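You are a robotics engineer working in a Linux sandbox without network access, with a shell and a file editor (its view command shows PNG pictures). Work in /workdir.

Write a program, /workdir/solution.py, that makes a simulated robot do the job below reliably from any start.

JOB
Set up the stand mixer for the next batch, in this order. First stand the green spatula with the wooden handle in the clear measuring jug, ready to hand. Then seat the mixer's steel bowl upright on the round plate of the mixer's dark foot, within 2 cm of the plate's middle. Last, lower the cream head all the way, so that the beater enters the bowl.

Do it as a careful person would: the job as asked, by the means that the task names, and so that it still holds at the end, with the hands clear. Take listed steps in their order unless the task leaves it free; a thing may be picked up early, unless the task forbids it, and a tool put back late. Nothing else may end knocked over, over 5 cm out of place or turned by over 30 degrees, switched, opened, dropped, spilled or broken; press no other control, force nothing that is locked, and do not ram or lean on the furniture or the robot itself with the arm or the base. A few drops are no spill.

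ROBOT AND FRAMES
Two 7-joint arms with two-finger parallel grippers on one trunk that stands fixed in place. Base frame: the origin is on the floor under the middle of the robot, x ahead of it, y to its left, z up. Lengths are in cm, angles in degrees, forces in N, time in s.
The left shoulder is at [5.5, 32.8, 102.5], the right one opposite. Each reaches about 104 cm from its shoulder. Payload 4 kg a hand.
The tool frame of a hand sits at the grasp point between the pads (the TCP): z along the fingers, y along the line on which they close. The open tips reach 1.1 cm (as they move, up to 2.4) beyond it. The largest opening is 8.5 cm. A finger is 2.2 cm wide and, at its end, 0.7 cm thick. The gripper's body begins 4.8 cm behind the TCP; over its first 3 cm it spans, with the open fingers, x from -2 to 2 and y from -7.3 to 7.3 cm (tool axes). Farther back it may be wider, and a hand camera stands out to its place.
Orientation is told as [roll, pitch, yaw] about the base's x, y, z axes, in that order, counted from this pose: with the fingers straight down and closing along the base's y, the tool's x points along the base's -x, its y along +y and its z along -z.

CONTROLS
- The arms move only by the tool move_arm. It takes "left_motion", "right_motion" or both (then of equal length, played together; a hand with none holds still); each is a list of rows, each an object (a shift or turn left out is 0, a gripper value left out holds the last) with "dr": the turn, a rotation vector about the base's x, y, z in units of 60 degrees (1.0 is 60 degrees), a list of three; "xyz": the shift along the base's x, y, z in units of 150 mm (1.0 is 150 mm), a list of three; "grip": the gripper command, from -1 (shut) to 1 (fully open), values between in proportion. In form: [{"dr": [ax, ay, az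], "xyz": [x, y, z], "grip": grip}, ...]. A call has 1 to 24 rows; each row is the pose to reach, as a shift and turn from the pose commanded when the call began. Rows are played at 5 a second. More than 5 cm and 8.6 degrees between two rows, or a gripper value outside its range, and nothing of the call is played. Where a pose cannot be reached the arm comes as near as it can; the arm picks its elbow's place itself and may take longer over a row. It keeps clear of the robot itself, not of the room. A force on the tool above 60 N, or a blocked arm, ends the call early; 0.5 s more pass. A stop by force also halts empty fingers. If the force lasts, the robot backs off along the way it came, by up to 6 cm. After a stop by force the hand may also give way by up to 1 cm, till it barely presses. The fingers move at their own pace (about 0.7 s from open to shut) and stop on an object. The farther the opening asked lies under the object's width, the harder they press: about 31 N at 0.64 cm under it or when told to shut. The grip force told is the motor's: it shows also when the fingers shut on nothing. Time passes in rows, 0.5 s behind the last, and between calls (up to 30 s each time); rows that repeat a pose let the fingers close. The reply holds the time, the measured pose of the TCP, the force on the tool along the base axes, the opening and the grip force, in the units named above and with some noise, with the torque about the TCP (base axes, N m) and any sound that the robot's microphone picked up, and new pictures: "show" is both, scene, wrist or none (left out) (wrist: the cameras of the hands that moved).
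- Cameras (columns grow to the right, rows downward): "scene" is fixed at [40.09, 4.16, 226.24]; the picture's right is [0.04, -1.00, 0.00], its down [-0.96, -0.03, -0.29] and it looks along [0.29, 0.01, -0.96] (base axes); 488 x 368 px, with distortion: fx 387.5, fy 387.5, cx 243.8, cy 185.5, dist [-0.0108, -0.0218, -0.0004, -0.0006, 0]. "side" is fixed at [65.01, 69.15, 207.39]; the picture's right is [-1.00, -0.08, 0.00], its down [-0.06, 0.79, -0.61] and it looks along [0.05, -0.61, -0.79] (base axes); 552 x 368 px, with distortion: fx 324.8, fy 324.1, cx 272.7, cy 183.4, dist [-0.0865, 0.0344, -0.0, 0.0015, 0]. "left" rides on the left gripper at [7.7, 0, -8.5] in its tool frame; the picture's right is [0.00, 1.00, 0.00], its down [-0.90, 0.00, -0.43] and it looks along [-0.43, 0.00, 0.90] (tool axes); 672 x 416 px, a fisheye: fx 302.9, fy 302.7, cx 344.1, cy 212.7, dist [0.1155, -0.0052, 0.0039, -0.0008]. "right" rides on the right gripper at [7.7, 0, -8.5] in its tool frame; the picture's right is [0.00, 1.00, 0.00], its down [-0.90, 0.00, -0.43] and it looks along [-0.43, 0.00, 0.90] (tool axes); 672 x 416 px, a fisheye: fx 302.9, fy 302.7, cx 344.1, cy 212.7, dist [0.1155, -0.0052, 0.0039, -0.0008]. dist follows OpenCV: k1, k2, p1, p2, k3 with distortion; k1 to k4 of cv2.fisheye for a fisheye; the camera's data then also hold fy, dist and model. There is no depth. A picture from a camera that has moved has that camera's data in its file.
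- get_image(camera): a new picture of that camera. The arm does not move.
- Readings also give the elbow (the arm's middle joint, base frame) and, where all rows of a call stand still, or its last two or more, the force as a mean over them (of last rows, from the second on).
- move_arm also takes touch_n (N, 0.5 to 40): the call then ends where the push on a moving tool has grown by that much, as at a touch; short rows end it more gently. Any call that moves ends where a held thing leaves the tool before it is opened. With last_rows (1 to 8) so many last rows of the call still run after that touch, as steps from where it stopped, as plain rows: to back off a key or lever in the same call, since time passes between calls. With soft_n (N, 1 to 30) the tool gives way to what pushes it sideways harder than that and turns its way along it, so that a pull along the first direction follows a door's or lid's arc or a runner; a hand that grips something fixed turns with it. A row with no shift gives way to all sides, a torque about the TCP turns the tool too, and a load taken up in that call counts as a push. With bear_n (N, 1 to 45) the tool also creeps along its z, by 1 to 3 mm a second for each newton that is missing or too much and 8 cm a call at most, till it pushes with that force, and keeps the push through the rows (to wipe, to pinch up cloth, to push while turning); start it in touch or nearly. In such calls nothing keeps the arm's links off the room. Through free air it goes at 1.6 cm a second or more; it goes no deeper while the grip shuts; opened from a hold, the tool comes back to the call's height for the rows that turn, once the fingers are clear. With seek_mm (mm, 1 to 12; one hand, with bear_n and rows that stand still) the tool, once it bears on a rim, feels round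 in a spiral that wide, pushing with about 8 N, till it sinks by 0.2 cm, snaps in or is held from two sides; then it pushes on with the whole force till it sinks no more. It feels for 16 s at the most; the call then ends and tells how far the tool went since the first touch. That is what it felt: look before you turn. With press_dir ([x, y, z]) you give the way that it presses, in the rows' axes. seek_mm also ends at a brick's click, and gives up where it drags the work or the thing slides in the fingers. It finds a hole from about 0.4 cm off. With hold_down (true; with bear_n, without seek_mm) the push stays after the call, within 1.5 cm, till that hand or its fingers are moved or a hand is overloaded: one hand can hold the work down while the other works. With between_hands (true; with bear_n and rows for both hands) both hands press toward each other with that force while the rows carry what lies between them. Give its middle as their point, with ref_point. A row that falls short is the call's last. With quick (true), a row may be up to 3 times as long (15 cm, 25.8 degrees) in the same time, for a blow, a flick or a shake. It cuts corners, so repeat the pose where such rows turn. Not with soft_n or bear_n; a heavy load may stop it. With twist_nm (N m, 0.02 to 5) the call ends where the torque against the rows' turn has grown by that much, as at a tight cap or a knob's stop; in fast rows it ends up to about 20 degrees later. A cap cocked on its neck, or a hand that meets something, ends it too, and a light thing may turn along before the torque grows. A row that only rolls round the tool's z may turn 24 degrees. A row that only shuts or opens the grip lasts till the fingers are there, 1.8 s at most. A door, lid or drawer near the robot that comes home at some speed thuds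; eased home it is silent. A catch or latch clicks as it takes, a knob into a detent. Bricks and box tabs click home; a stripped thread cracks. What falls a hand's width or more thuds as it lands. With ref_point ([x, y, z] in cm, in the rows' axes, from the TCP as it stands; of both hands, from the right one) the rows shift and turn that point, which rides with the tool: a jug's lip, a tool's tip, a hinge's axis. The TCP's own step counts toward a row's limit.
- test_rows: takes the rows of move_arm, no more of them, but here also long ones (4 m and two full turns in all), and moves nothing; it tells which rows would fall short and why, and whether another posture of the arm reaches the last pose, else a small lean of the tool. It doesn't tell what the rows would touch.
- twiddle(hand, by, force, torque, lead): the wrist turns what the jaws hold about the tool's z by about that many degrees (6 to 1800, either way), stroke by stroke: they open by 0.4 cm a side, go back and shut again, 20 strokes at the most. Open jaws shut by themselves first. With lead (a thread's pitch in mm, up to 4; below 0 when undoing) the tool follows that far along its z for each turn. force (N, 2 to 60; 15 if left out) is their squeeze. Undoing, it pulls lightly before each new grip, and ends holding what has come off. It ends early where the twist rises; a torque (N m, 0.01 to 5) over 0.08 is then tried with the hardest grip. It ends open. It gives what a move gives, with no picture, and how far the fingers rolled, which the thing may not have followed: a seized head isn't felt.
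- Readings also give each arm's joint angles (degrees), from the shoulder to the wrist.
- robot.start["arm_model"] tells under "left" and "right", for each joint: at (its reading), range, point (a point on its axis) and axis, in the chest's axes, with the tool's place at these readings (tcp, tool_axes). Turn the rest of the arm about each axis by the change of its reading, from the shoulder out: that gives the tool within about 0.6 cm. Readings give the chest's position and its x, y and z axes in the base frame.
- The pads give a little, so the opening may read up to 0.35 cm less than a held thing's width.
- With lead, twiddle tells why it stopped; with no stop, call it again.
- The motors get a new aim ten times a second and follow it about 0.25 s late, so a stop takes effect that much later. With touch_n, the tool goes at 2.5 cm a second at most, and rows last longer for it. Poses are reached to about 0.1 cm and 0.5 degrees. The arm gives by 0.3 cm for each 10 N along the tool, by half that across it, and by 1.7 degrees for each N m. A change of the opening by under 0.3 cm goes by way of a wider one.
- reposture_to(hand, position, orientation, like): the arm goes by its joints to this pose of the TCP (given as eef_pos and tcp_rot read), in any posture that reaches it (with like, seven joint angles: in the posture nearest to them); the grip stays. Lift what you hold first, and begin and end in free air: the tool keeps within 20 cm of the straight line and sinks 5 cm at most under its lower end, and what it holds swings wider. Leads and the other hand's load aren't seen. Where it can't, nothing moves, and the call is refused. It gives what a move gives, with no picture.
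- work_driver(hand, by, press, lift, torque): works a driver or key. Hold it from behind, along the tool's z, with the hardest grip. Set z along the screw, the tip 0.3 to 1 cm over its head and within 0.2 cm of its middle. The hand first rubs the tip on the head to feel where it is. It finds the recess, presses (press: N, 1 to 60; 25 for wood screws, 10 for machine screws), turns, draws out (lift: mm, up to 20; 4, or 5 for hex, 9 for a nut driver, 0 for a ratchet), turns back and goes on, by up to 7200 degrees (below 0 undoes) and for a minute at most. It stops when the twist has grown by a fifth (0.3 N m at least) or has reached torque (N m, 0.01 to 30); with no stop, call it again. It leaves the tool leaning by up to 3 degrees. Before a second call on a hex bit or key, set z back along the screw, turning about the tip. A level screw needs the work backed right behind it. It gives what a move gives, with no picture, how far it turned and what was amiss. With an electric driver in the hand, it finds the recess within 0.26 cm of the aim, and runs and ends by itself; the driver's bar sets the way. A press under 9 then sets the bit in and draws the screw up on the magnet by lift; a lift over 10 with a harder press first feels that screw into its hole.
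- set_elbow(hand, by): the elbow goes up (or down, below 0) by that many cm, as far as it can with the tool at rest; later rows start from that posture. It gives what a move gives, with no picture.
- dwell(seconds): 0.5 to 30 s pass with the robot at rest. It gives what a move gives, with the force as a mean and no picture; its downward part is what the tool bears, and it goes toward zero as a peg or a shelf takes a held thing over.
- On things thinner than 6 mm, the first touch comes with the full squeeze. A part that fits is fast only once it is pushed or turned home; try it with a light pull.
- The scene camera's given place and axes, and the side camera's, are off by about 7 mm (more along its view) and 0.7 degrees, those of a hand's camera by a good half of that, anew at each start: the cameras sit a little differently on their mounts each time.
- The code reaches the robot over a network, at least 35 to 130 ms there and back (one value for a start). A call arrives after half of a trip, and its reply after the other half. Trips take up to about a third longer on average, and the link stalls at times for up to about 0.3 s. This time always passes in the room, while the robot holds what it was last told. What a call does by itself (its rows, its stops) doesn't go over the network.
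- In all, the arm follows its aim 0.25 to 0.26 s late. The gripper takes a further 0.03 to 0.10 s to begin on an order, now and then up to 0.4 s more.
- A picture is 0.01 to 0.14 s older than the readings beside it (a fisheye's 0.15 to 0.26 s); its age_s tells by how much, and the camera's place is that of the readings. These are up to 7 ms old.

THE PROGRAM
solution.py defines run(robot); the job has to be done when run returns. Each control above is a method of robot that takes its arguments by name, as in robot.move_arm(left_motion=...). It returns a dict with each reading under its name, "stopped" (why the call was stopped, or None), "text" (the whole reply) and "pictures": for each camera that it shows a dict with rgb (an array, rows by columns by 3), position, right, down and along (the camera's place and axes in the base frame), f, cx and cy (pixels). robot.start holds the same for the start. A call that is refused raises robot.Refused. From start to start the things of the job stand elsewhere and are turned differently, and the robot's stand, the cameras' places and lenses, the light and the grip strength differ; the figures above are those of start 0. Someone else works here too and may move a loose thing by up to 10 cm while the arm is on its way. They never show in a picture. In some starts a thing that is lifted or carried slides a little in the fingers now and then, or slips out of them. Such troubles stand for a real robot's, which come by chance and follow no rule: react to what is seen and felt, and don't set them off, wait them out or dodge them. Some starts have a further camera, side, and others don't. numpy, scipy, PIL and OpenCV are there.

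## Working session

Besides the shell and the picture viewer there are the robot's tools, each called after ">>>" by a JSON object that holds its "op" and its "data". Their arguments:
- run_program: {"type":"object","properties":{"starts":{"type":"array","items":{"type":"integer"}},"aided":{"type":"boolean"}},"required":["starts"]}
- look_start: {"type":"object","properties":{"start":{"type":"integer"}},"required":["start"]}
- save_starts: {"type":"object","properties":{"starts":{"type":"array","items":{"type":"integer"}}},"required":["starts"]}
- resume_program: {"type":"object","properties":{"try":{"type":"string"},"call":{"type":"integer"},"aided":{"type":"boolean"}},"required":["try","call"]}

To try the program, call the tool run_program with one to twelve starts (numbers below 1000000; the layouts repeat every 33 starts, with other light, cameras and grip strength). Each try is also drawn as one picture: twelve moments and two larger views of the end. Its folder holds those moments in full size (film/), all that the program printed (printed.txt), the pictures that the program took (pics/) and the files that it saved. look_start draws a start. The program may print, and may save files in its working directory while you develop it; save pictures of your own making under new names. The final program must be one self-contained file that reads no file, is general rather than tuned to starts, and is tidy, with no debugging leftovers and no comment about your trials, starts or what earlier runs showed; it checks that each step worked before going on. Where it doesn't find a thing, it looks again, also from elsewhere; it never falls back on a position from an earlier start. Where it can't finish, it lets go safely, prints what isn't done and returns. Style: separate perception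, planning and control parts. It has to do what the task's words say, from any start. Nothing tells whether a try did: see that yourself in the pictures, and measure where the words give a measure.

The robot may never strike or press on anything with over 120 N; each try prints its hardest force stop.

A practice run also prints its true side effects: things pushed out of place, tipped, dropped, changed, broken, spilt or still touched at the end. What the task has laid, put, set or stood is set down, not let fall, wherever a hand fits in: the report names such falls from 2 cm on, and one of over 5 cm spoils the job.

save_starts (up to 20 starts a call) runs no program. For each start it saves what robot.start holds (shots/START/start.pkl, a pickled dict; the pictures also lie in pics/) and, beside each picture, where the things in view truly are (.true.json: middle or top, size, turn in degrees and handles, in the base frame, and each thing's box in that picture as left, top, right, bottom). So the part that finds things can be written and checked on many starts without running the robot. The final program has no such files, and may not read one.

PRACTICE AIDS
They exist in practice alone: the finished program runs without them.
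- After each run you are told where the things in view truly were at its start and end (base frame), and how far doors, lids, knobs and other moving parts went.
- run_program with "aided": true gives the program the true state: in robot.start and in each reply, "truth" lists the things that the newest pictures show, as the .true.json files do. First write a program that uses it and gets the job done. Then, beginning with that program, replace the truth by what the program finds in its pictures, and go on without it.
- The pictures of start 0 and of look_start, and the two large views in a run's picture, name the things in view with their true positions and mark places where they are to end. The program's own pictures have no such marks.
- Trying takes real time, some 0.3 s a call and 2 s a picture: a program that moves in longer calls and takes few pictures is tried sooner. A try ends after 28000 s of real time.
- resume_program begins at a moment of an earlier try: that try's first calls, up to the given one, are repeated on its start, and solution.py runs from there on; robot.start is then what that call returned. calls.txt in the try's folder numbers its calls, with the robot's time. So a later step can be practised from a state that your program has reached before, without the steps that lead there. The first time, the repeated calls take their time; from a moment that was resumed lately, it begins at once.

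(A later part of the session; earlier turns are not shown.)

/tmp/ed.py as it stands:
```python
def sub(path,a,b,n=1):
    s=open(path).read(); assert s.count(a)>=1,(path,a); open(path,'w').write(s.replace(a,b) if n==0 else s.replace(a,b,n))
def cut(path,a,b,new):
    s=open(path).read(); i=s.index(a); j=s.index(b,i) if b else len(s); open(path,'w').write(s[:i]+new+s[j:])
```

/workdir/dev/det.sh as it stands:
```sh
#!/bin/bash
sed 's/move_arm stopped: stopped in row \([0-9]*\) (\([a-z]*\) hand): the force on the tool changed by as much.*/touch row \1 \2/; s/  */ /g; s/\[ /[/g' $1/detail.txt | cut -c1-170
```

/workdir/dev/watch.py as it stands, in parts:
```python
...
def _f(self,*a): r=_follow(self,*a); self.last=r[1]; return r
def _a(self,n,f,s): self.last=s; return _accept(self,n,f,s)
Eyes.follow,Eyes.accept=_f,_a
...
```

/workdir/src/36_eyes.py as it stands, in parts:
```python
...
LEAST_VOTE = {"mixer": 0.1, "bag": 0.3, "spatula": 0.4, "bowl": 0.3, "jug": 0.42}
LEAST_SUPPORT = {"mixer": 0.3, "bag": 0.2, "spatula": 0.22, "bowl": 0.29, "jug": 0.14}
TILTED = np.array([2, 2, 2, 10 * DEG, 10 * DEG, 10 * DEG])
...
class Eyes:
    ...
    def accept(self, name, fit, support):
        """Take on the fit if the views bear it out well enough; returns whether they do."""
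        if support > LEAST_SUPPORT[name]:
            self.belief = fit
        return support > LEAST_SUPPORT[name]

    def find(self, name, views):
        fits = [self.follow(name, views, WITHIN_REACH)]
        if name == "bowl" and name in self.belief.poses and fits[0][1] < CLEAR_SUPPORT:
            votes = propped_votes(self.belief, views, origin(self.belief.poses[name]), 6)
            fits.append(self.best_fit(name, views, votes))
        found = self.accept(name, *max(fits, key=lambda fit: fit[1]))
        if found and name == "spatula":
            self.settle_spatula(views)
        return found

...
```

```bash
cd /workdir; for r in runs/025*; do cp $r/log.pkl data/$(basename $r).pkl; done; for r in 025_start78 025_start40; do echo == $r; dev/det.sh runs/$r | sed -n '/== seat_bowl/,/== lower/p' | grep -v " mixer" | head -75; done
```

```text
== 025_start78
== seat_bowl call 32 t=45 cpu=10
 find bowl v16+4 True s0.54 1.1s [63.79 30.2 89.96] yaw 4 tilt 0 err [0.05 0.25 -0.05] 4.0deg
 track bowl v20+4 True s0.53 0.5s [63.8 30.1 89.96] yaw 4 tilt 0 err [0.06 0.17 -0.05] 4.1deg
 see_bowl_handle bowl v20+4 s0.00 0.2s [63.79 30.09 89.96] yaw 0 tilt 0 err [0.06 0.04 -0.05] 0.2deg
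 track bowl v24+1 True s0.56 0.1s [63.49 30.44 89.95] yaw 0 tilt 0 err [-1.75 -5.01 -0.06] 0.0deg <<<<<<
 track bowl v25+1 True s0.59 0.1s [65.1 35.06 90.18] yaw 2 tilt 0 shifted [1.61 4.63 0.23] err [-0.17 -0.36 0.18] 2.2deg
 track bowl v26+1 True s0.57 0.2s [64.94 35.32 90.19] yaw 4 tilt 0 err [-0.32 -0.05 0.19] 3.7deg
 track bowl v27+1 True s0.55 0.1s [64.87 35.35 90.17] yaw 4 tilt 0 err [-0.39 -0.02 0.17] 3.8deg
 in_hand bowl v28+4 s0.58 0.7s [63.3 34.13 99.6 ] yaw 3 tilt 6 shifted [-1.49 -1.12 -1. ] err [-0.27 0.1 0.07] 4.2deg
 [72] touch row 4 left
Trouble: the bowl can't be brought to the plate with this grip.
== seat_bowl call 74 t=106 cpu=19
 find bowl v32+4 True s0.49 1.1s [64.96 35.57 90.01] yaw 4 tilt 0 shifted [0.95 0.59 0.39] err [-0.18 0.11 0. ] 4.2deg
 track bowl v36+4 True s0.49 0.6s [64.96 35.59 89.95] yaw 4 tilt 0 err [-0.2 0.13 -0.05] 4.0deg
 see_bowl_handle bowl v36+4 s0.00 0.2s [64.97 35.58 89.93] yaw 4 tilt 0 err [-0.2 0.12 -0.06] 4.2deg
 track bowl v40+1 True s0.55 0.2s [65.02 35.57 90.01] yaw 5 tilt 0 err [-0.16 0.13 0.01] 4.7deg
 track bowl v41+1 True s0.58 0.2s [64.93 35.68 90.01] yaw 4 tilt 0 err [-0.23 0.21 0.02] 4.1deg
 track bowl v42+1 False s0.28 0.1s [64.93 35.68 90.01] yaw 4 tilt 0 err [-0.23 0.21 0.02] 4.1deg
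Trouble: the bowl is no longer where it was.
== seat_bowl call 100 t=144 cpu=25
 find bowl v43+4 True s0.48 1.1s [65.07 35.66 90.01] yaw 4 tilt 0 err [-0.09 0.19 0.01] 4.2deg
 track bowl v47+4 True s0.49 0.7s [65.04 35.62 90.01] yaw 4 tilt 0 err [-0.13 0.15 0.01] 4.2deg
 see_bowl_handle bowl v47+4 s0.00 0.2s [65.05 35.61 90. ] yaw -3 tilt 0 err [-0.12 -0.09 0. ] 3.0deg
 track bowl v51+1 True s0.55 0.2s [65.03 35.63 90.03] yaw -3 tilt 0 err [-0.14 -0.09 0.04] 3.5deg
 track bowl v52+1 True s0.58 0.2s [64.99 35.66 90.04] yaw -3 tilt 0 err [-0.17 -0.05 0.04] 3.2deg
 track bowl v53+1 False s0.26 0.1s [64.99 35.66 90.04] yaw -3 tilt 0 err [-0.17 -0.05 0.04] 3.2deg
Trouble: the bowl is no longer where it was.
== seat_bowl call 124 t=177 cpu=32
 find bowl v54+4 True s0.50 1.2s [65. 35.56 90.02] yaw -3 tilt 0 err [-0.16 -0.14 0.02] 2.9deg
 track bowl v58+4 True s0.49 0.5s [65.03 35.65 90.02] yaw -3 tilt 0 err [-0.14 -0.05 0.02] 2.8deg
 see_bowl_handle bowl v58+4 s0.00 0.2s [65.05 35.65 89.99] yaw -2 tilt 0 err [-0.12 -0.01 -0. ] 2.1deg
 track bowl v62+1 True s0.57 0.2s [64.99 35.72 90.01] yaw -2 tilt 0 err [-0.18 0.06 0.01] 1.6deg
 track bowl v63+1 True s0.57 0.2s [64.91 35.72 90.01] yaw -1 tilt 0 err [-0.24 0.06 0.01] 1.5deg
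 track bowl v64+1 False s0.26 0.1s [64.91 35.72 90.01] yaw -1 tilt 0 err [-0.24 0.06 0.01] 1.5deg
Trouble: the bowl is no longer where it was.
== seat_bowl call 148 t=211 cpu=38
 find bowl v65+4 True s0.50 1.1s [65. 35.65 90.01] yaw -2 tilt 0 err [-0.15 -0.02 0.01] 1.7deg
 track bowl v69+4 True s0.52 0.5s [65.09 35.69 90. ] yaw -2 tilt 0 err [-0.07 0.02 0. ] 1.9deg
 see_bowl_handle bowl v69+4 s0.00 0.2s [65.11 35.69 89.99] yaw -3 tilt 0 err [-0.06 -0.01 -0. ] 2.8deg
 track bowl v73+1 True s0.57 0.2s [64.98 35.69 90.02] yaw -2 tilt 0 err [-0.18 0.01 0.02] 2.3deg
 track bowl v74+1 True s0.58 0.2s [64.95 35.72 90.02] yaw -2 tilt 0 err [-0.21 0.04 0.02] 2.1deg
 track bowl v75+1 False s0.25 0.1s [64.95 35.72 90.02] yaw -2 tilt 0 err [-0.21 0.04 0.02] 2.1deg
Trouble: the bowl is no longer where it was.
== seat_bowl call 172 t=244 cpu=45
 find bowl v76+4 True s0.49 1.1s [65.06 35.67 90.01] yaw -2 tilt 0 err [-0.09 -0.01 0.01] 2.2deg
 track bowl v80+4 True s0.51 0.6s [65.08 35.66 90. ] yaw -2 tilt 0 err [-0.08 -0.03 0.01] 2.4deg
 see_bowl_handle bowl v80+4 s0.00 0.2s [65.09 35.65 90. ] yaw -3 tilt 0 err [-0.08 -0.04 0.01] 2.7deg
 track bowl v84+1 True s0.56 0.1s [65.03 35.69 90.03] yaw -2 tilt 0 err [-0.14 0.01 0.04] 2.1deg
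 track bowl v85+1 True s0.58 0.1s [64.96 35.68 90.03] yaw -2 tilt 0 err [-0.2 0.01 0.04] 1.9deg
 track bowl v86+1 True s0.31 0.1s [64.94 35.64 90.03] yaw -2 tilt 0 err [-0.23 -0.03 0.03] 2.0deg
 in_hand bowl v87+4 s0.43 0.7s [64.79 35.45 92.72] yaw 0 tilt 3 err [0.04 -0.39 0.39] 3.0deg
 in_hand bowl v91+4 s0.48 0.8s [62.56 26.33 97.3 ] yaw 0 tilt 2 err [-0.05 -0.2 0.26] 3.6deg
 in_hand bowl v95+4 s0.49 0.7s [61.41 14.35 97.65] yaw 2 tilt 3 err [-0.12 -0.11 0.51] 2.5deg
 in_hand bowl v99+4 s0.48 0.7s [61.23 5.15 97.37] yaw 1 tilt 2 err [-0.06 -0.22 0.32] 3.3deg
 in_hand bowl v103+4 s0.48 1.2s [63.92 -4.98 97.34] yaw 2 tilt 2 err [-0.05 -0.09 0.28] 1.0deg
 in_hand bowl v107+4 s0.50 1.2s [72. -10.33 97.29] yaw 4 tilt 3 err [-0.18 -0.06 0.13] 0.4deg
 in_hand bowl v111+4 s0.53 0.7s [77.31 -10.49 97.64] yaw 3 tilt 3 err [-0.15 -0.04 0.19] 1.0deg
 in_hand bowl v115+4 s0.47 0.7s [81.22 -8.19 95.28] yaw 2 tilt 2 err [-0.12 0.07 -0.08] 2.5deg
 [238] touch row 2 left
 track bowl v119+1 True s0.57 0.1s [81.22 -8.28 93.78] yaw 2 tilt 0 err [-0.09 0. -0.33] 1.2deg
 find bowl v120+4 True s0.51 1.1s [81.18 -8.06 93.89] yaw 2 tilt 0 err [-0.13 0.21 -0.22] 0.6deg
== lower_head call 249 t=333 cpu=71
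== 025_start40
== seat_bowl call 29 t=41 cpu=10
 find bowl v16+4 True s0.51 1.2s [72.45 34.05 90.01] yaw 1 tilt 0 err [-0.08 0.07 0.01] 1.0deg
 track bowl v20+4 True s0.54 0.6s [72.41 34.12 90.03] yaw 1 tilt 0 err [-0.11 0.13 0.02] 1.0deg
 see_bowl_handle bowl v20+4 s0.00 0.2s [72.39 34.13 90.05] yaw 1 tilt 0 err [-0.12 0.12 0.04] 0.7deg
 track bowl v24+1 True s0.58 0.1s [72.39 34.15 90.05] yaw 1 tilt 0 err [-0.12 0.15 0.04] 0.7deg
 track bowl v25+1 True s0.58 0.1s [72.39 34.15 90.05] yaw 1 tilt 0 err [-0.12 0.14 0.04] 0.5deg
 track bowl v26+1 True s0.64 0.1s [72.42 34.11 90.05] yaw 1 tilt 0 err [-0.1 0.11 0.04] 0.6deg
 in_hand bowl v27+4 s0.62 0.7s [70.13 38.06 98.32] yaw 4 tilt 15 shifted [-2.13 3.8 -2.07] err [-0.14 0.35 0.01] 2.6deg
 [62] touch row 4 left
Trouble: the bowl has slid in the fingers.
== seat_bowl call 64 t=91 cpu=18
 find bowl v31+4 True s0.50 1.0s [72.31 34.17 90.04] yaw 1 tilt 1 shifted [0.81 -1.25 0.23] err [-0.09 0.13 0.03] 0.5deg
 track bowl v35+4 True s0.53 0.8s [72.26 34.24 90.05] yaw 0 tilt 1 err [-0.13 0.19 0.03] 0.5deg
 see_bowl_handle bowl v35+4 s0.00 0.2s [72.26 34.25 90.05] yaw 0 tilt 1 err [-0.13 0.19 0.03] 0.4deg
 track bowl v39+1 True s0.57 0.1s [72.14 34.13 90.05] yaw 0 tilt 1 err [-0.26 0.08 0.03] 0.3deg
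 track bowl v40+1 True s0.57 0.1s [72.15 34.09 90.05] yaw 0 tilt 1 err [-0.24 0.04 0.04] 0.1deg
 track bowl v41+1 True s0.55 0.1s [72.25 34.11 90.05] yaw -0 tilt 0 err [-0.15 0.07 0.04] 0.2deg
 in_hand bowl v42+4 s0.57 0.7s [71.45 35. 91.63] yaw -2 tilt 4 shifted [-0.67 0.81 -0.75] err [-0.07 0.1 -0.03] 1.1deg
 in_hand bowl v46+4 s0.59 1.4s [58.52 43.35 91.62] yaw 6 tilt 23 shifted [-1.89 5.14 -5.98] err [-0.1 0.4 0.17] 9.3deg
 [103] touch row 1 left
Trouble: the bowl has slid in the fingers.
== seat_bowl call 105 t=148 cpu=28
 find bowl v50+4 True s0.46 2.6s [68.63 39.38 92.92] yaw -46 tilt 44 shifted [-1.85 2.57 0.05] err [-0.81 -0.88 -0.15] 45.2deg <<<<<<
 track bowl v54+1 True s0.55 0.2s [68.61 39.26 92.86] yaw -47 tilt 44 err [-0.84 -1.01 -0.21] 45.6deg <<<<<<
 track bowl v55+1 True s0.56 0.2s [68.6 39.37 92.93] yaw -47 tilt 44 err [-0.86 -0.91 -0.15] 45.9deg <<<<<<
 track bowl v56+1 True s0.62 0.1s [68.62 39.41 92.94] yaw -46 tilt 44 err [-0.84 -0.87 -0.13] 45.4deg <<<<<<
 [126] touch row 2 left
Trouble: the bowl had tipped and was stood up again.
== seat_bowl call 128 t=186 cpu=33
 find bowl v57+4 True s0.50 1.1s [74.3 36.16 89.97] yaw -46 tilt 0 shifted [1.4 0.77 -1.16] err [-0.66 -1.07 -0.04] 39.1deg <<<<<<
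 track bowl v61+4 True s0.48 0.6s [74.4 36.12 89.94] yaw -47 tilt 0 err [-0.58 -1.12 -0.07] 39.6deg <<<<<<
 see_bowl_handle bowl v61+4 s0.00 0.2s [74.42 36.13 89.95] yaw -8 tilt 0 err [-0. -0.02 -0.06] 0.8deg
 track bowl v65+1 True s0.61 0.1s [74.39 36.17 89.97] yaw -8 tilt 0 err [-0.04 0.01 -0.05] 1.1deg
 track bowl v66+1 True s0.60 0.1s [74.34 36.12 89.96] yaw -8 tilt 0 err [-0.08 -0.06 -0.05] 1.2deg
 track bowl v67+1 True s0.55 0.1s [74.43 36.3 89.96] yaw -8 tilt 0 err [0. 0.14 -0.05] 1.0deg
 in_hand bowl v68+4 s0.56 0.7s [72.8 36.41 91.36] yaw -11 tilt 6 shifted [-1.51 0.33 -0.9 ] err [-0.04 0.04 -0.11] 2.9deg
 in_hand bowl v72+4 s0.60 0.7s [61.43 38.44 97.58] yaw -14 tilt 3 err [-0.09 -0.02 0.06] 1.6deg
 in_hand bowl v76+4 s0.58 0.7s [54. 31.98 97.73] yaw -17 tilt 4 err [-0.13 0.01 -0. ] 2.8deg
 in_hand bowl v80+4 s0.58 0.7s [51.42 19.88 97.28] yaw -20 tilt 3 err [-0.1 0.09 -0.03] 3.1deg
 in_hand bowl v84+4 s0.55 0.9s [51.29 9.96 97.66] yaw -23 tilt 3 err [-0.08 0.03 0.04] 3.1deg
 in_hand bowl v88+4 s0.63 0.8s [52.62 0.66 97.76] yaw -29 tilt 3 err [-0.15 -0.02 0.05] 4.1deg
 in_hand bowl v92+4 s0.58 0.8s [60.25 -4.68 97.33] yaw -28 tilt 3 err [-0.19 -0.05 0.01] 2.7deg
 in_hand bowl v96+4 s0.62 0.8s [69.43 -7.13 97.75] yaw -28 tilt 3 err [-0.12 -0.06 0.04] 3.3deg
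 in_hand bowl v100+4 s0.57 1.2s [73.86 -5.56 95.18] yaw -27 tilt 2 err [-0.11 -0.03 -0.1 ] 4.5deg
 in_hand bowl v104+4 s0.58 1.2s [73.07 -5.18 95.45] yaw -27 tilt 2 err [-0.2 -0.14 -0.02] 5.4deg
 [207] touch row 2 left
 track bowl v108+1 True s0.59 0.1s [73.52 -4.85 93.92] yaw -29 tilt 0 err [-0.12 0.11 -0.19] 5.5deg
 find bowl v109+4 True s0.52 1.0s [73.34 -5.1 93.99] yaw -29 tilt 1 err [-0.28 -0.12 -0.12] 5.8deg
== lower_head call 218 t=289 cpu=64
```

```bash
cd /workdir; python3 - <<'E'
exec(open('/tmp/ed.py').read())
p='src/36_eyes.py'
sub(p,'{"mixer": 0.3, "bag": 0.2, "spatula": 0.22, "bowl": 0.29, "jug": 0.14}','{"mixer": 0.25, "bag": 0.17, "spatula": 0.2, "bowl": 0.21, "jug": 0.14}')
sub(p,'''        found = self.accept(name, *max(fits, key=lambda fit: fit[1]))
''','''        fit, support = max(fits, key=lambda entry: entry[1])
        found = self.accept(name, fit, 0.72 * support)      # a wide search meets more look-alikes
''')
E
sed -n '/def find/,/return found/p' src/36_eyes.py; python3 - <<'E'
exec(open('/tmp/ed.py').read())
sub('/workdir/dev/watch.py',"def _a(self,n,f,s): self.last=s;","def _a(self,n,f,s): self.last=max(s,self.last);")
E
dev/build.sh log; cp -r src /tmp/src_026
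```

```text
    def find(self, name, views):
        fits = [self.follow(name, views, WITHIN_REACH)]
        if name == "bowl" and name in self.belief.poses and fits[0][1] < CLEAR_SUPPORT:
            votes = propped_votes(self.belief, views, origin(self.belief.poses[name]), 6)
            fits.append(self.best_fit(name, views, votes))
        fit, support = max(fits, key=lambda entry: entry[1])
        found = self.accept(name, fit, 0.72 * support)      # a wide search meets more look-alikes
        if found and name == "spatula":
            self.settle_spatula(views)
        return found
2417 solution.py
```

>>> {"op": "run_program", "data": {"starts": [66,68,70,71,73,74,75,77,79,81,82,83], "aided": true}}

```text
start 66: the program ran to its end; ended at 249 s after 180 calls; force stops 0; side effects: none; picture: runs/026_start66/film.png
truly, at the start (base frame, cm): silicone spatula middle [59.8, -18.5, 90.6], turned 102.0 degrees; jug top [79.9, -25.9, 90.4], turned 155.0 degrees; mixer bowl middle [83.3, 34.3, 97.5], turned 0.0 degrees; stand mixer middle [84.7, 5.0, 101.2], turned -90.0 degrees; stand mixer head middle [94.3, 5.0, 126.2], turned to 50.0 degrees (shut 0.0, open 50.0)
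truly, at the end (base frame, cm): silicone spatula middle [83.5, -28.9, 102.5], turned 139.0 degrees; jug top [79.9, -25.9, 90.4], turned 155.0 degrees; mixer bowl middle [78.6, 4.7, 101.6], turned -32.0 degrees; stand mixer middle [84.7, 5.0, 101.2], turned -90.0 degrees; stand mixer head middle [85.8, 5.0, 118.6], turned to -0.0 degrees (shut 0.0, open 50.0)
truly, parts that move: stand mixer head turns from 0 (shut) to 50 (open) degrees: 50 at the start, -0 to 50 on the way, -0 at the end; top deck oven temperature dial turns from 0 (shut) to 270 (open) degrees: 0 at the start, 0 to 0 on the way, 0 at the end; dial turns from 0 (shut) to 355 (open) degrees: 0 at the start, 0 to 0 on the way, 0 at the end; stand mixer beater turns from 0 (shut) to 180 (open) degrees: 0 at the start, 0 to 0 on the way, 0 at the end; stand mixer speed dial turns from 0 (shut) to 120 (open) degrees: 0 at the start, 0 to 0 on the way, 0 at the end; right dry goods cupboard sliding door slides from 0 (shut) to 440 (open) mm: 0 at the start, 0 to 0 on the way, 0 at the end
Done: the spatula stands in the jug, the bowl is on the plate and the head is down.
== end call 180 t=249 cpu=54 pictures 96

start 68: the program ran to its end; ended at 287 s after 197 calls; force stops 0; side effects: none; picture: runs/026_start68/film.png
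truly, at the start (base frame, cm): silicone spatula middle [54.9, -15.2, 90.6], turned 49.0 degrees; jug top [85.7, -24.2, 90.4], turned -20.0 degrees; mixer bowl middle [63.3, 27.9, 97.5], turned 0.0 degrees; stand mixer middle [84.7, 0.0, 101.2], turned -90.0 degrees; stand mixer head middle [94.3, 0.0, 126.2], turned to 50.0 degrees (shut 0.0, open 50.0)
truly, at the end (base frame, cm): silicone spatula middle [89.6, -25.8, 102.7], turned 157.0 degrees; jug top [85.5, -24.1, 90.4], turned -20.0 degrees; mixer bowl middle [78.2, -0.7, 101.6], turned -58.0 degrees; stand mixer middle [84.7, 0.0, 101.2], turned -90.0 degrees; stand mixer head middle [85.8, 0.0, 118.6], turned to -0.0 degrees (shut 0.0, open 50.0)
truly, parts that move: stand mixer head turns from 0 (shut) to 50 (open) degrees: 50 at the start, -0 to 50 on the way, -0 at the end; dial turns from 0 (shut) to 355 (open) degrees: 0 at the start, 0 to 0 on the way, 0 at the end; stand mixer beater turns from 0 (shut) to 180 (open) degrees: 0 at the start, 0 to 0 on the way, 0 at the end; stand mixer speed dial turns from 0 (shut) to 120 (open) degrees: 0 at the start, 0 to 0 on the way, 0 at the end; right dry goods cupboard sliding door slides from 0 (shut) to 440 (open) mm: 0 at the start, 0 to 0 on the way, 0 at the end
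Done: the spatula stands in the jug, the bowl is on the plate and the head is down.
== end call 197 t=287 cpu=61 pictures 95

start 70: the program ran to its end; ended at 336 s after 220 calls; force stops 0; side effects: none; picture: runs/026_start70/film.png
truly, at the start (base frame, cm): silicone spatula middle [51.0, -35.6, 90.6], turned -55.0 degrees; jug top [72.3, -32.4, 90.4], turned -94.0 degrees; mixer bowl middle [72.9, 24.7, 97.5], turned 0.0 degrees; stand mixer middle [79.3, -1.2, 101.2], turned -90.0 degrees; stand mixer head middle [88.9, -1.1, 126.2], turned to 49.9 degrees (shut 0.0, open 50.0); measuring jug middle [72.2, -33.9, 97.2], turned -94.0 degrees; dial middle [59.7, 61.0, 94.8], turned to 0.0 degrees (shut 0.0, open 355.0); kitchen timer middle [59.7, 61.0, 91.7], turned -90.0 degrees
truly, at the end (base frame, cm): silicone spatula middle [75.7, -29.5, 102.8], turned -140.0 degrees; jug top [72.3, -32.4, 90.4], turned -94.0 degrees; mixer bowl middle [72.6, -2.3, 101.6], turned -79.0 degrees; stand mixer middle [79.3, -1.2, 101.2], turned -90.0 degrees; stand mixer head middle [80.4, -1.2, 118.6], turned to -0.0 degrees (shut 0.0, open 50.0)
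truly, parts that move: stand mixer head turns from 0 (shut) to 50 (open) degrees: 49.9 at the start, -0 to 49.9 on the way, -0 at the end; dial turns from 0 (shut) to 355 (open) degrees: 0 at the start, 0 to 0 on the way, 0 at the end; stand mixer beater turns from 0 (shut) to 180 (open) degrees: 0 at the start, 0 to 0 on the way, 0 at the end; right dry goods cupboard sliding door slides from 0 (shut) to 440 (open) mm: 0 at the start, 0 to 0 on the way, 0 at the end; stand mixer speed dial turns from 0 (shut) to 120 (open) degrees: 0 at the start, 0 to 0 on the way, 0 at the end
   [51] move_arm stopped: stopped in row 14 (right hand): the held thing left the tool; the commanded pose is now the measured one
Trouble: the right arm stopped: stopped in row 14 (right hand): the held thing left the tool; the commanded pose is now the measured one.
Trouble: the left arm can't get to where it is needed.
Done: the spatula stands in the jug, the bowl is on the plate and the head is down.
== end call 220 t=336 cpu=78 pictures 107

start 71: the program ran to its end; ended at 275 s after 194 calls; force stops 0; side effects: none; picture: runs/026_start71/film.png
truly, at the start (base frame, cm): silicone spatula middle [57.5, -16.7, 90.6], turned 89.0 degrees; jug top [99.4, -26.4, 90.4], turned -140.0 degrees; mixer bowl middle [78.9, 26.9, 97.5], turned 0.0 degrees; stand mixer middle [84.7, 0.0, 101.2], turned -90.0 degrees; stand mixer head middle [94.3, 0.0, 126.2], turned to 50.0 degrees (shut 0.0, open 50.0)
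truly, at the end (base frame, cm): silicone spatula middle [95.3, -26.3, 102.6], turned 1.0 degrees; jug top [99.5, -26.4, 90.4], turned -140.0 degrees; mixer bowl middle [78.1, -0.7, 101.6], turned -49.0 degrees; stand mixer middle [84.7, 0.0, 101.2], turned -90.0 degrees; stand mixer head middle [85.8, 0.0, 118.6], turned to -0.0 degrees (shut 0.0, open 50.0)
truly, parts that move: stand mixer head turns from 0 (shut) to 50 (open) degrees: 50 at the start, -0 to 50 on the way, -0 at the end; dial turns from 0 (shut) to 355 (open) degrees: 0 at the start, 0 to 0 on the way, 0 at the end; stand mixer beater turns from 0 (shut) to 180 (open) degrees: 0 at the start, 0 to 0 on the way, 0 at the end; stand mixer speed dial turns from 0 (shut) to 120 (open) degrees: 0 at the start, 0 to 0 on the way, 0 at the end; right dry goods cupboard sliding door slides from 0 (shut) to 440 (open) mm: 0 at the start, 0 to 0 on the way, 0 at the end
Done: the spatula stands in the jug, the bowl is on the plate and the head is down.
== end call 194 t=274 cpu=55 pictures 103

start 73: the program ran to its end; ended at 311 s after 220 calls; force stops 0; side effects: none; picture: runs/026_start73/film.png
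truly, at the start (base frame, cm): silicone spatula middle [49.3, -3.7, 90.6], turned 77.0 degrees; jug top [57.5, -27.7, 90.4], turned -166.0 degrees; mixer bowl middle [74.4, 34.0, 97.5], turned 0.0 degrees; stand mixer middle [74.2, 1.3, 101.2], turned 1.0 degrees; stand mixer head middle [73.9, 10.9, 126.2], turned to 49.9 degrees (shut 0.0, open 50.0); measuring jug middle [56.1, -28.0, 97.2], turned -166.0 degrees
truly, at the end (base frame, cm): silicone spatula middle [60.9, -30.5, 102.7], turned 138.0 degrees; jug top [57.6, -27.7, 90.4], turned -166.0 degrees; mixer bowl middle [75.2, -5.5, 101.6], turned 3.0 degrees; stand mixer middle [74.2, 1.3, 101.2], turned 1.0 degrees; stand mixer head middle [74.1, 2.4, 118.6], turned to -0.0 degrees (shut 0.0, open 50.0); measuring jug middle [56.1, -28.1, 97.2], turned -166.0 degrees
truly, parts that move: stand mixer head turns from 0 (shut) to 50 (open) degrees: 49.9 at the start, -0 to 49.9 on the way, -0 at the end; stand mixer speed dial turns from 0 (shut) to 120 (open) degrees: 0 at the start, 0 to 0 on the way, 0 at the end; stand mixer beater turns from 0 (shut) to 180 (open) degrees: 0 at the start, 0 to 0 on the way, 0 at the end; right dry goods cupboard sliding door slides from 0 (shut) to 440 (open) mm: 0 at the start, 0 to 0 on the way, 0 at the end; dial turns from 0 (shut) to 355 (open) degrees: 0 at the start, 0 to 0 on the way, 0 at the end
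Trouble: the jug doesn't show under the spatula.
Done: the spatula stands in the jug, the bowl is on the plate and the head is down.
== end call 220 t=310 cpu=68 pictures 123

start 74: the program ran to its end; ended at 272 s after 192 calls; force stops 0; side effects: none; picture: runs/026_start74/film.png
truly, at the start (base frame, cm): silicone spatula middle [54.0, -30.7, 90.6], turned -84.0 degrees; jug top [94.5, -28.2, 90.4], turned -36.0 degrees; mixer bowl middle [61.8, 37.0, 97.5], turned 0.0 degrees; stand mixer middle [79.7, 5.0, 101.2], turned -90.0 degrees; stand mixer head middle [89.3, 5.0, 126.2], turned to 50.0 degrees (shut 0.0, open 50.0)
truly, at the end (base frame, cm): silicone spatula middle [98.8, -28.2, 102.8], turned -179.0 degrees; jug top [94.3, -28.2, 90.4], turned -36.0 degrees; mixer bowl middle [73.3, 4.3, 101.6], turned -59.0 degrees; stand mixer middle [79.7, 5.0, 101.2], turned -90.0 degrees; stand mixer head middle [80.8, 5.0, 118.6], turned to -0.0 degrees (shut 0.0, open 50.0)
truly, parts that move: stand mixer head turns from 0 (shut) to 50 (open) degrees: 50 at the start, -0 to 50 on the way, -0 at the end; dial turns from 0 (shut) to 355 (open) degrees: 0 at the start, 0 to 0 on the way, 0 at the end; stand mixer beater turns from 0 (shut) to 180 (open) degrees: 0 at the start, 0 to 0 on the way, 0 at the end; stand mixer speed dial turns from 0 (shut) to 120 (open) degrees: 0 at the start, 0 to 0 on the way, 0 at the end; right dry goods cupboard sliding door slides from 0 (shut) to 440 (open) mm: 0 at the start, 0 to 0 on the way, 0 at the end
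Done: the spatula stands in the jug, the bowl is on the plate and the head is down.
== end call 192 t=272 cpu=57 pictures 95

start 75: the program ran to its end; ended at 285 s after 197 calls; force stops 0; side effects: none; picture: runs/026_start75/film.png
truly, at the start (base frame, cm): silicone spatula middle [62.8, -23.5, 90.6], turned -91.0 degrees; jug top [92.4, -36.0, 90.4], turned -3.0 degrees; mixer bowl middle [63.0, 30.7, 97.5], turned 0.0 degrees; stand mixer middle [84.7, 0.0, 101.2], turned -90.0 degrees; stand mixer head middle [94.3, 0.0, 126.2], turned to 50.0 degrees (shut 0.0, open 50.0)
truly, at the end (base frame, cm): silicone spatula middle [96.4, -37.8, 102.8], turned 149.0 degrees; jug top [92.4, -36.0, 90.4], turned -2.0 degrees; mixer bowl middle [78.2, -0.6, 101.6], turned -54.0 degrees; stand mixer middle [84.7, 0.0, 101.2], turned -90.0 degrees; stand mixer head middle [85.8, 0.0, 118.6], turned to -0.0 degrees (shut 0.0, open 50.0)
truly, parts that move: stand mixer head turns from 0 (shut) to 50 (open) degrees: 50 at the start, -0 to 50 on the way, -0 at the end; dial turns from 0 (shut) to 355 (open) degrees: 0 at the start, 0 to 0 on the way, 0 at the end; stand mixer beater turns from 0 (shut) to 180 (open) degrees: 0 at the start, 0 to 0 on the way, 0 at the end; stand mixer speed dial turns from 0 (shut) to 120 (open) degrees: 0 at the start, 0 to 0 on the way, 0 at the end; right dry goods cupboard sliding door slides from 0 (shut) to 440 (open) mm: 0 at the start, 0 to 0 on the way, 0 at the end
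Done: the spatula stands in the jug, the bowl is on the plate and the head is down.
== end call 197 t=285 cpu=58 pictures 95

start 77: the program ran to its end; ended at 272 s after 187 calls; force stops 0; side effects: none; picture: runs/026_start77/film.png
truly, at the start (base frame, cm): silicone spatula middle [58.5, -17.0, 90.6], turned 101.0 degrees; jug top [88.1, -32.2, 90.4], turned -108.0 degrees; mixer bowl middle [70.1, 29.1, 97.5], turned 0.0 degrees; stand mixer middle [84.7, 0.0, 101.2], turned -90.0 degrees; stand mixer head middle [94.3, 0.0, 126.2], turned to 50.0 degrees (shut 0.0, open 50.0)
truly, at the end (base frame, cm): silicone spatula middle [91.4, -34.7, 102.6], turned 144.0 degrees; jug top [87.9, -32.1, 90.4], turned -108.0 degrees; mixer bowl middle [78.3, -0.6, 101.6], turned -55.0 degrees; stand mixer middle [84.7, 0.0, 101.2], turned -90.0 degrees; stand mixer head middle [85.8, 0.0, 118.6], turned to -0.0 degrees (shut 0.0, open 50.0)
truly, parts that move: stand mixer head turns from 0 (shut) to 50 (open) degrees: 50 at the start, -0 to 50 on the way, -0 at the end; dial turns from 0 (shut) to 355 (open) degrees: 0 at the start, 0 to 0 on the way, 0 at the end; stand mixer beater turns from 0 (shut) to 180 (open) degrees: 0 at the start, 0 to 0 on the way, 0 at the end; stand mixer speed dial turns from 0 (shut) to 120 (open) degrees: 0 at the start, 0 to 0 on the way, 0 at the end; right dry goods cupboard sliding door slides from 0 (shut) to 440 (open) mm: 0 at the start, 0 to 0 on the way, 0 at the end; top deck oven temperature dial turns from 0 (shut) to 270 (open) degrees: 0 at the start, 0 to 0 on the way, 0 at the end
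Done: the spatula stands in the jug, the bowl is on the plate and the head is down.
== end call 187 t=272 cpu=62 pictures 95

start 79: the program ran to its end; ended at 300 s after 199 calls; force stops 0; side effects: none; picture: runs/026_start79/film.png
truly, at the start (base frame, cm): silicone spatula middle [57.1, 2.7, 90.6], turned -96.0 degrees; jug top [78.6, -24.4, 90.4], turned 160.0 degrees; mixer bowl middle [71.5, 32.8, 97.5], turned 0.0 degrees; stand mixer middle [84.7, 5.0, 101.2], turned -90.0 degrees; stand mixer head middle [94.3, 5.0, 126.2], turned to 50.0 degrees (shut 0.0, open 50.0); measuring jug middle [77.2, -23.9, 97.2], turned 160.0 degrees
truly, at the end (base frame, cm): silicone spatula middle [83.3, -25.8, 102.4], turned 157.0 degrees; jug top [78.5, -24.3, 90.4], turned 160.0 degrees; mixer bowl middle [78.4, 4.6, 101.6], turned -48.0 degrees; stand mixer middle [84.7, 5.0, 101.2], turned -90.0 degrees; stand mixer head middle [85.8, 5.0, 118.6], turned to -0.0 degrees (shut 0.0, open 50.0)
truly, parts that move: stand mixer head turns from 0 (shut) to 50 (open) degrees: 50 at the start, -0 to 50 on the way, -0 at the end; dial turns from 0 (shut) to 355 (open) degrees: 0 at the start, 0 to 0 on the way, 0 at the end; stand mixer beater turns from 0 (shut) to 180 (open) degrees: 0 at the start, 0 to 0 on the way, 0 at the end; stand mixer speed dial turns from 0 (shut) to 120 (open) degrees: 0 at the start, 0 to 0 on the way, 0 at the end; right dry goods cupboard sliding door slides from 0 (shut) to 440 (open) mm: 0 at the start, 0 to 0 on the way, 0 at the end
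Trouble: the bowl doesn't show where it is expected.
Done: the spatula stands in the jug, the bowl is on the plate and the head is down.
== end call 199 t=300 cpu=60 pictures 100

start 81: the program ran to its end; ended at 253 s after 180 calls; force stops 0; side effects: none; picture: runs/026_start81/film.png
truly, at the start (base frame, cm): silicone spatula middle [57.6, -34.1, 90.6], turned 133.0 degrees; jug top [90.4, -34.6, 90.4], turned 76.0 degrees; mixer bowl middle [67.8, 26.8, 97.5], turned 0.0 degrees; stand mixer middle [79.7, 0.0, 101.2], turned -90.0 degrees; stand mixer head middle [89.3, 0.0, 126.2], turned to 50.0 degrees (shut 0.0, open 50.0); dial middle [64.7, 61.0, 94.8], turned to 0.0 degrees (shut 0.0, open 355.0); kitchen timer middle [64.7, 61.0, 91.7], turned -90.0 degrees
truly, at the end (base frame, cm): silicone spatula middle [94.6, -36.4, 103.0], turned 154.0 degrees; jug top [90.4, -34.6, 90.4], turned 76.0 degrees; mixer bowl middle [73.2, -0.6, 101.6], turned -57.0 degrees; stand mixer middle [79.7, 0.0, 101.2], turned -90.0 degrees; stand mixer head middle [80.8, 0.0, 118.6], turned to -0.0 degrees (shut 0.0, open 50.0)
truly, parts that move: stand mixer head turns from 0 (shut) to 50 (open) degrees: 50 at the start, -0 to 50 on the way, -0 at the end; dial turns from 0 (shut) to 355 (open) degrees: 0 at the start, 0 to 0 on the way, 0 at the end; stand mixer beater turns from 0 (shut) to 180 (open) degrees: 0 at the start, 0 to 0 on the way, 0 at the end; stand mixer speed dial turns from 0 (shut) to 120 (open) degrees: 0 at the start, 0 to 0 on the way, 0 at the end; top grey unit drawer slides from 0 (shut) to 475 (open) mm: 0 at the start, 0 to 0 on the way, 0 at the end
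Done: the spatula stands in the jug, the bowl is on the plate and the head is down.
== end call 180 t=252 cpu=57 pictures 95

start 82: the program ran to its end; ended at 715 s after 456 calls; force stops 0; side effects: none; picture: runs/026_start82/film.png
truly, at the start (base frame, cm): silicone spatula middle [52.8, -15.9, 90.6], turned 82.0 degrees; jug top [72.4, -38.0, 90.4], turned -97.0 degrees; mixer bowl middle [75.3, 25.4, 97.5], turned 0.0 degrees; stand mixer middle [79.7, -5.0, 101.2], turned -90.0 degrees; stand mixer head middle [89.3, -5.0, 126.2], turned to 50.0 degrees (shut 0.0, open 50.0); measuring jug middle [72.2, -39.5, 97.2], turned -97.0 degrees; dial middle [64.7, 56.0, 94.8], turned to 0.0 degrees (shut 0.0, open 355.0); kitchen timer middle [64.7, 56.0, 91.7], turned -90.0 degrees
truly, at the end (base frame, cm): silicone spatula middle [75.4, -41.2, 102.7], turned 129.0 degrees; jug top [72.3, -38.0, 90.4], turned -97.0 degrees; mixer bowl middle [73.2, -5.8, 101.6], turned -65.0 degrees; stand mixer middle [79.7, -5.0, 101.2], turned -90.0 degrees; stand mixer head middle [80.8, -5.0, 118.6], turned to -0.0 degrees (shut 0.0, open 50.0)
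truly, parts that move: stand mixer head turns from 0 (shut) to 50 (open) degrees: 50 at the start, -0 to 50 on the way, -0 at the end; dial turns from 0 (shut) to 355 (open) degrees: 0 at the start, 0 to 0 on the way, 0 at the end; stand mixer beater turns from 0 (shut) to 180 (open) degrees: 0 at the start, 0 to 0 on the way, 0 at the end; stand mixer speed dial turns from 0 (shut) to 120 (open) degrees: 0 at the start, 0 to 0 on the way, 0 at the end; right dry goods cupboard sliding door slides from 0 (shut) to 440 (open) mm: 0 at the start, 0 to 0 on the way, 0 at the end
Trouble: the jug had to be found anew.
Trouble: the blade isn't seen and felt to be on the jug's floor.
   [110] move_arm stopped: stopped in row 15 (right hand): the held thing left the tool; the commanded pose is now the measured one
Trouble: the right arm stopped: stopped in row 15 (right hand): the held thing left the tool; the commanded pose is now the measured one.
Trouble: the spatula isn't in the fingers.
   [157] move_arm stopped: stopped in row 2 (right hand): the held thing left the tool; the commanded pose is now the measured one
Trouble: the right arm stopped: stopped in row 2 (right hand): the held thing left the tool; the commanded pose is now the measured one.
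Trouble: the spatula can't be stood in the jug with this grip.
   [217] move_arm stopped: stopped in row 13 (right hand): the held thing left the tool; the commanded pose is now the measured one
Trouble: the right arm stopped: stopped in row 13 (right hand): the held thing left the tool; the commanded pose is now the measured one.
Trouble: the left arm can't get to where it is needed.
Trouble: the left arm can't get to where it is needed.
Trouble: the left arm can't get to where it is needed.
   [247] move_arm stopped: stopped in row 2 (right hand): the held thing left the tool; the commanded pose is now the measured one
Trouble: the right arm stopped: stopped in row 2 (right hand): the held thing left the tool; the commanded pose is now the measured one.
   [268] move_arm stopped: stopped in row 2 (right hand): the held thing left the tool; the commanded pose is now the measured one
Trouble: the right arm stopped: stopped in row 2 (right hand): the held thing left the tool; the commanded pose is now the measured one.
Trouble: the spatula can't be stood in the jug with this grip.
Done: the spatula stands in the jug, the bowl is on the plate and the head is down.
== end call 456 t=714 cpu=155 pictures 197

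start 83: the program ran to its end; ended at 283 s after 188 calls; force stops 0; side effects: none; picture: runs/026_start83/film.png
truly, at the start (base frame, cm): silicone spatula middle [62.9, -33.1, 90.6], turned -30.0 degrees; jug top [86.5, -30.0, 90.4], turned 12.0 degrees; mixer bowl middle [75.8, 28.6, 97.5], turned 0.0 degrees; stand mixer middle [85.1, -6.3, 101.2], turned -86.0 degrees; stand mixer head middle [94.7, -5.6, 126.2], turned to 49.9 degrees (shut 0.0, open 50.0)
truly, at the end (base frame, cm): silicone spatula middle [90.4, -28.6, 102.8], turned -158.0 degrees; jug top [86.2, -30.1, 90.4], turned 13.0 degrees; mixer bowl middle [78.6, -7.5, 101.6], turned -61.0 degrees; stand mixer middle [85.1, -6.3, 101.2], turned -86.0 degrees; stand mixer head middle [86.2, -6.2, 118.6], turned to -0.0 degrees (shut 0.0, open 50.0)
truly, parts that move: stand mixer head turns from 0 (shut) to 50 (open) degrees: 49.9 at the start, -0 to 50 on the way, -0 at the end; stand mixer beater turns from 0 (shut) to 180 (open) degrees: 0 at the start, 0 to 0 on the way, 0 at the end; stand mixer speed dial turns from 0 (shut) to 120 (open) degrees: 0 at the start, 0 to 0 on the way, 0 at the end; right dry goods cupboard sliding door slides from 0 (shut) to 440 (open) mm: 0 at the start, 0 to 0 on the way, 0 at the end; dial turns from 0 (shut) to 355 (open) degrees: 0 at the start, 0 to 0 on the way, 0 at the end
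Done: the spatula stands in the jug, the bowl is on the plate and the head is down.
== end call 188 t=283 cpu=64 pictures 99
```

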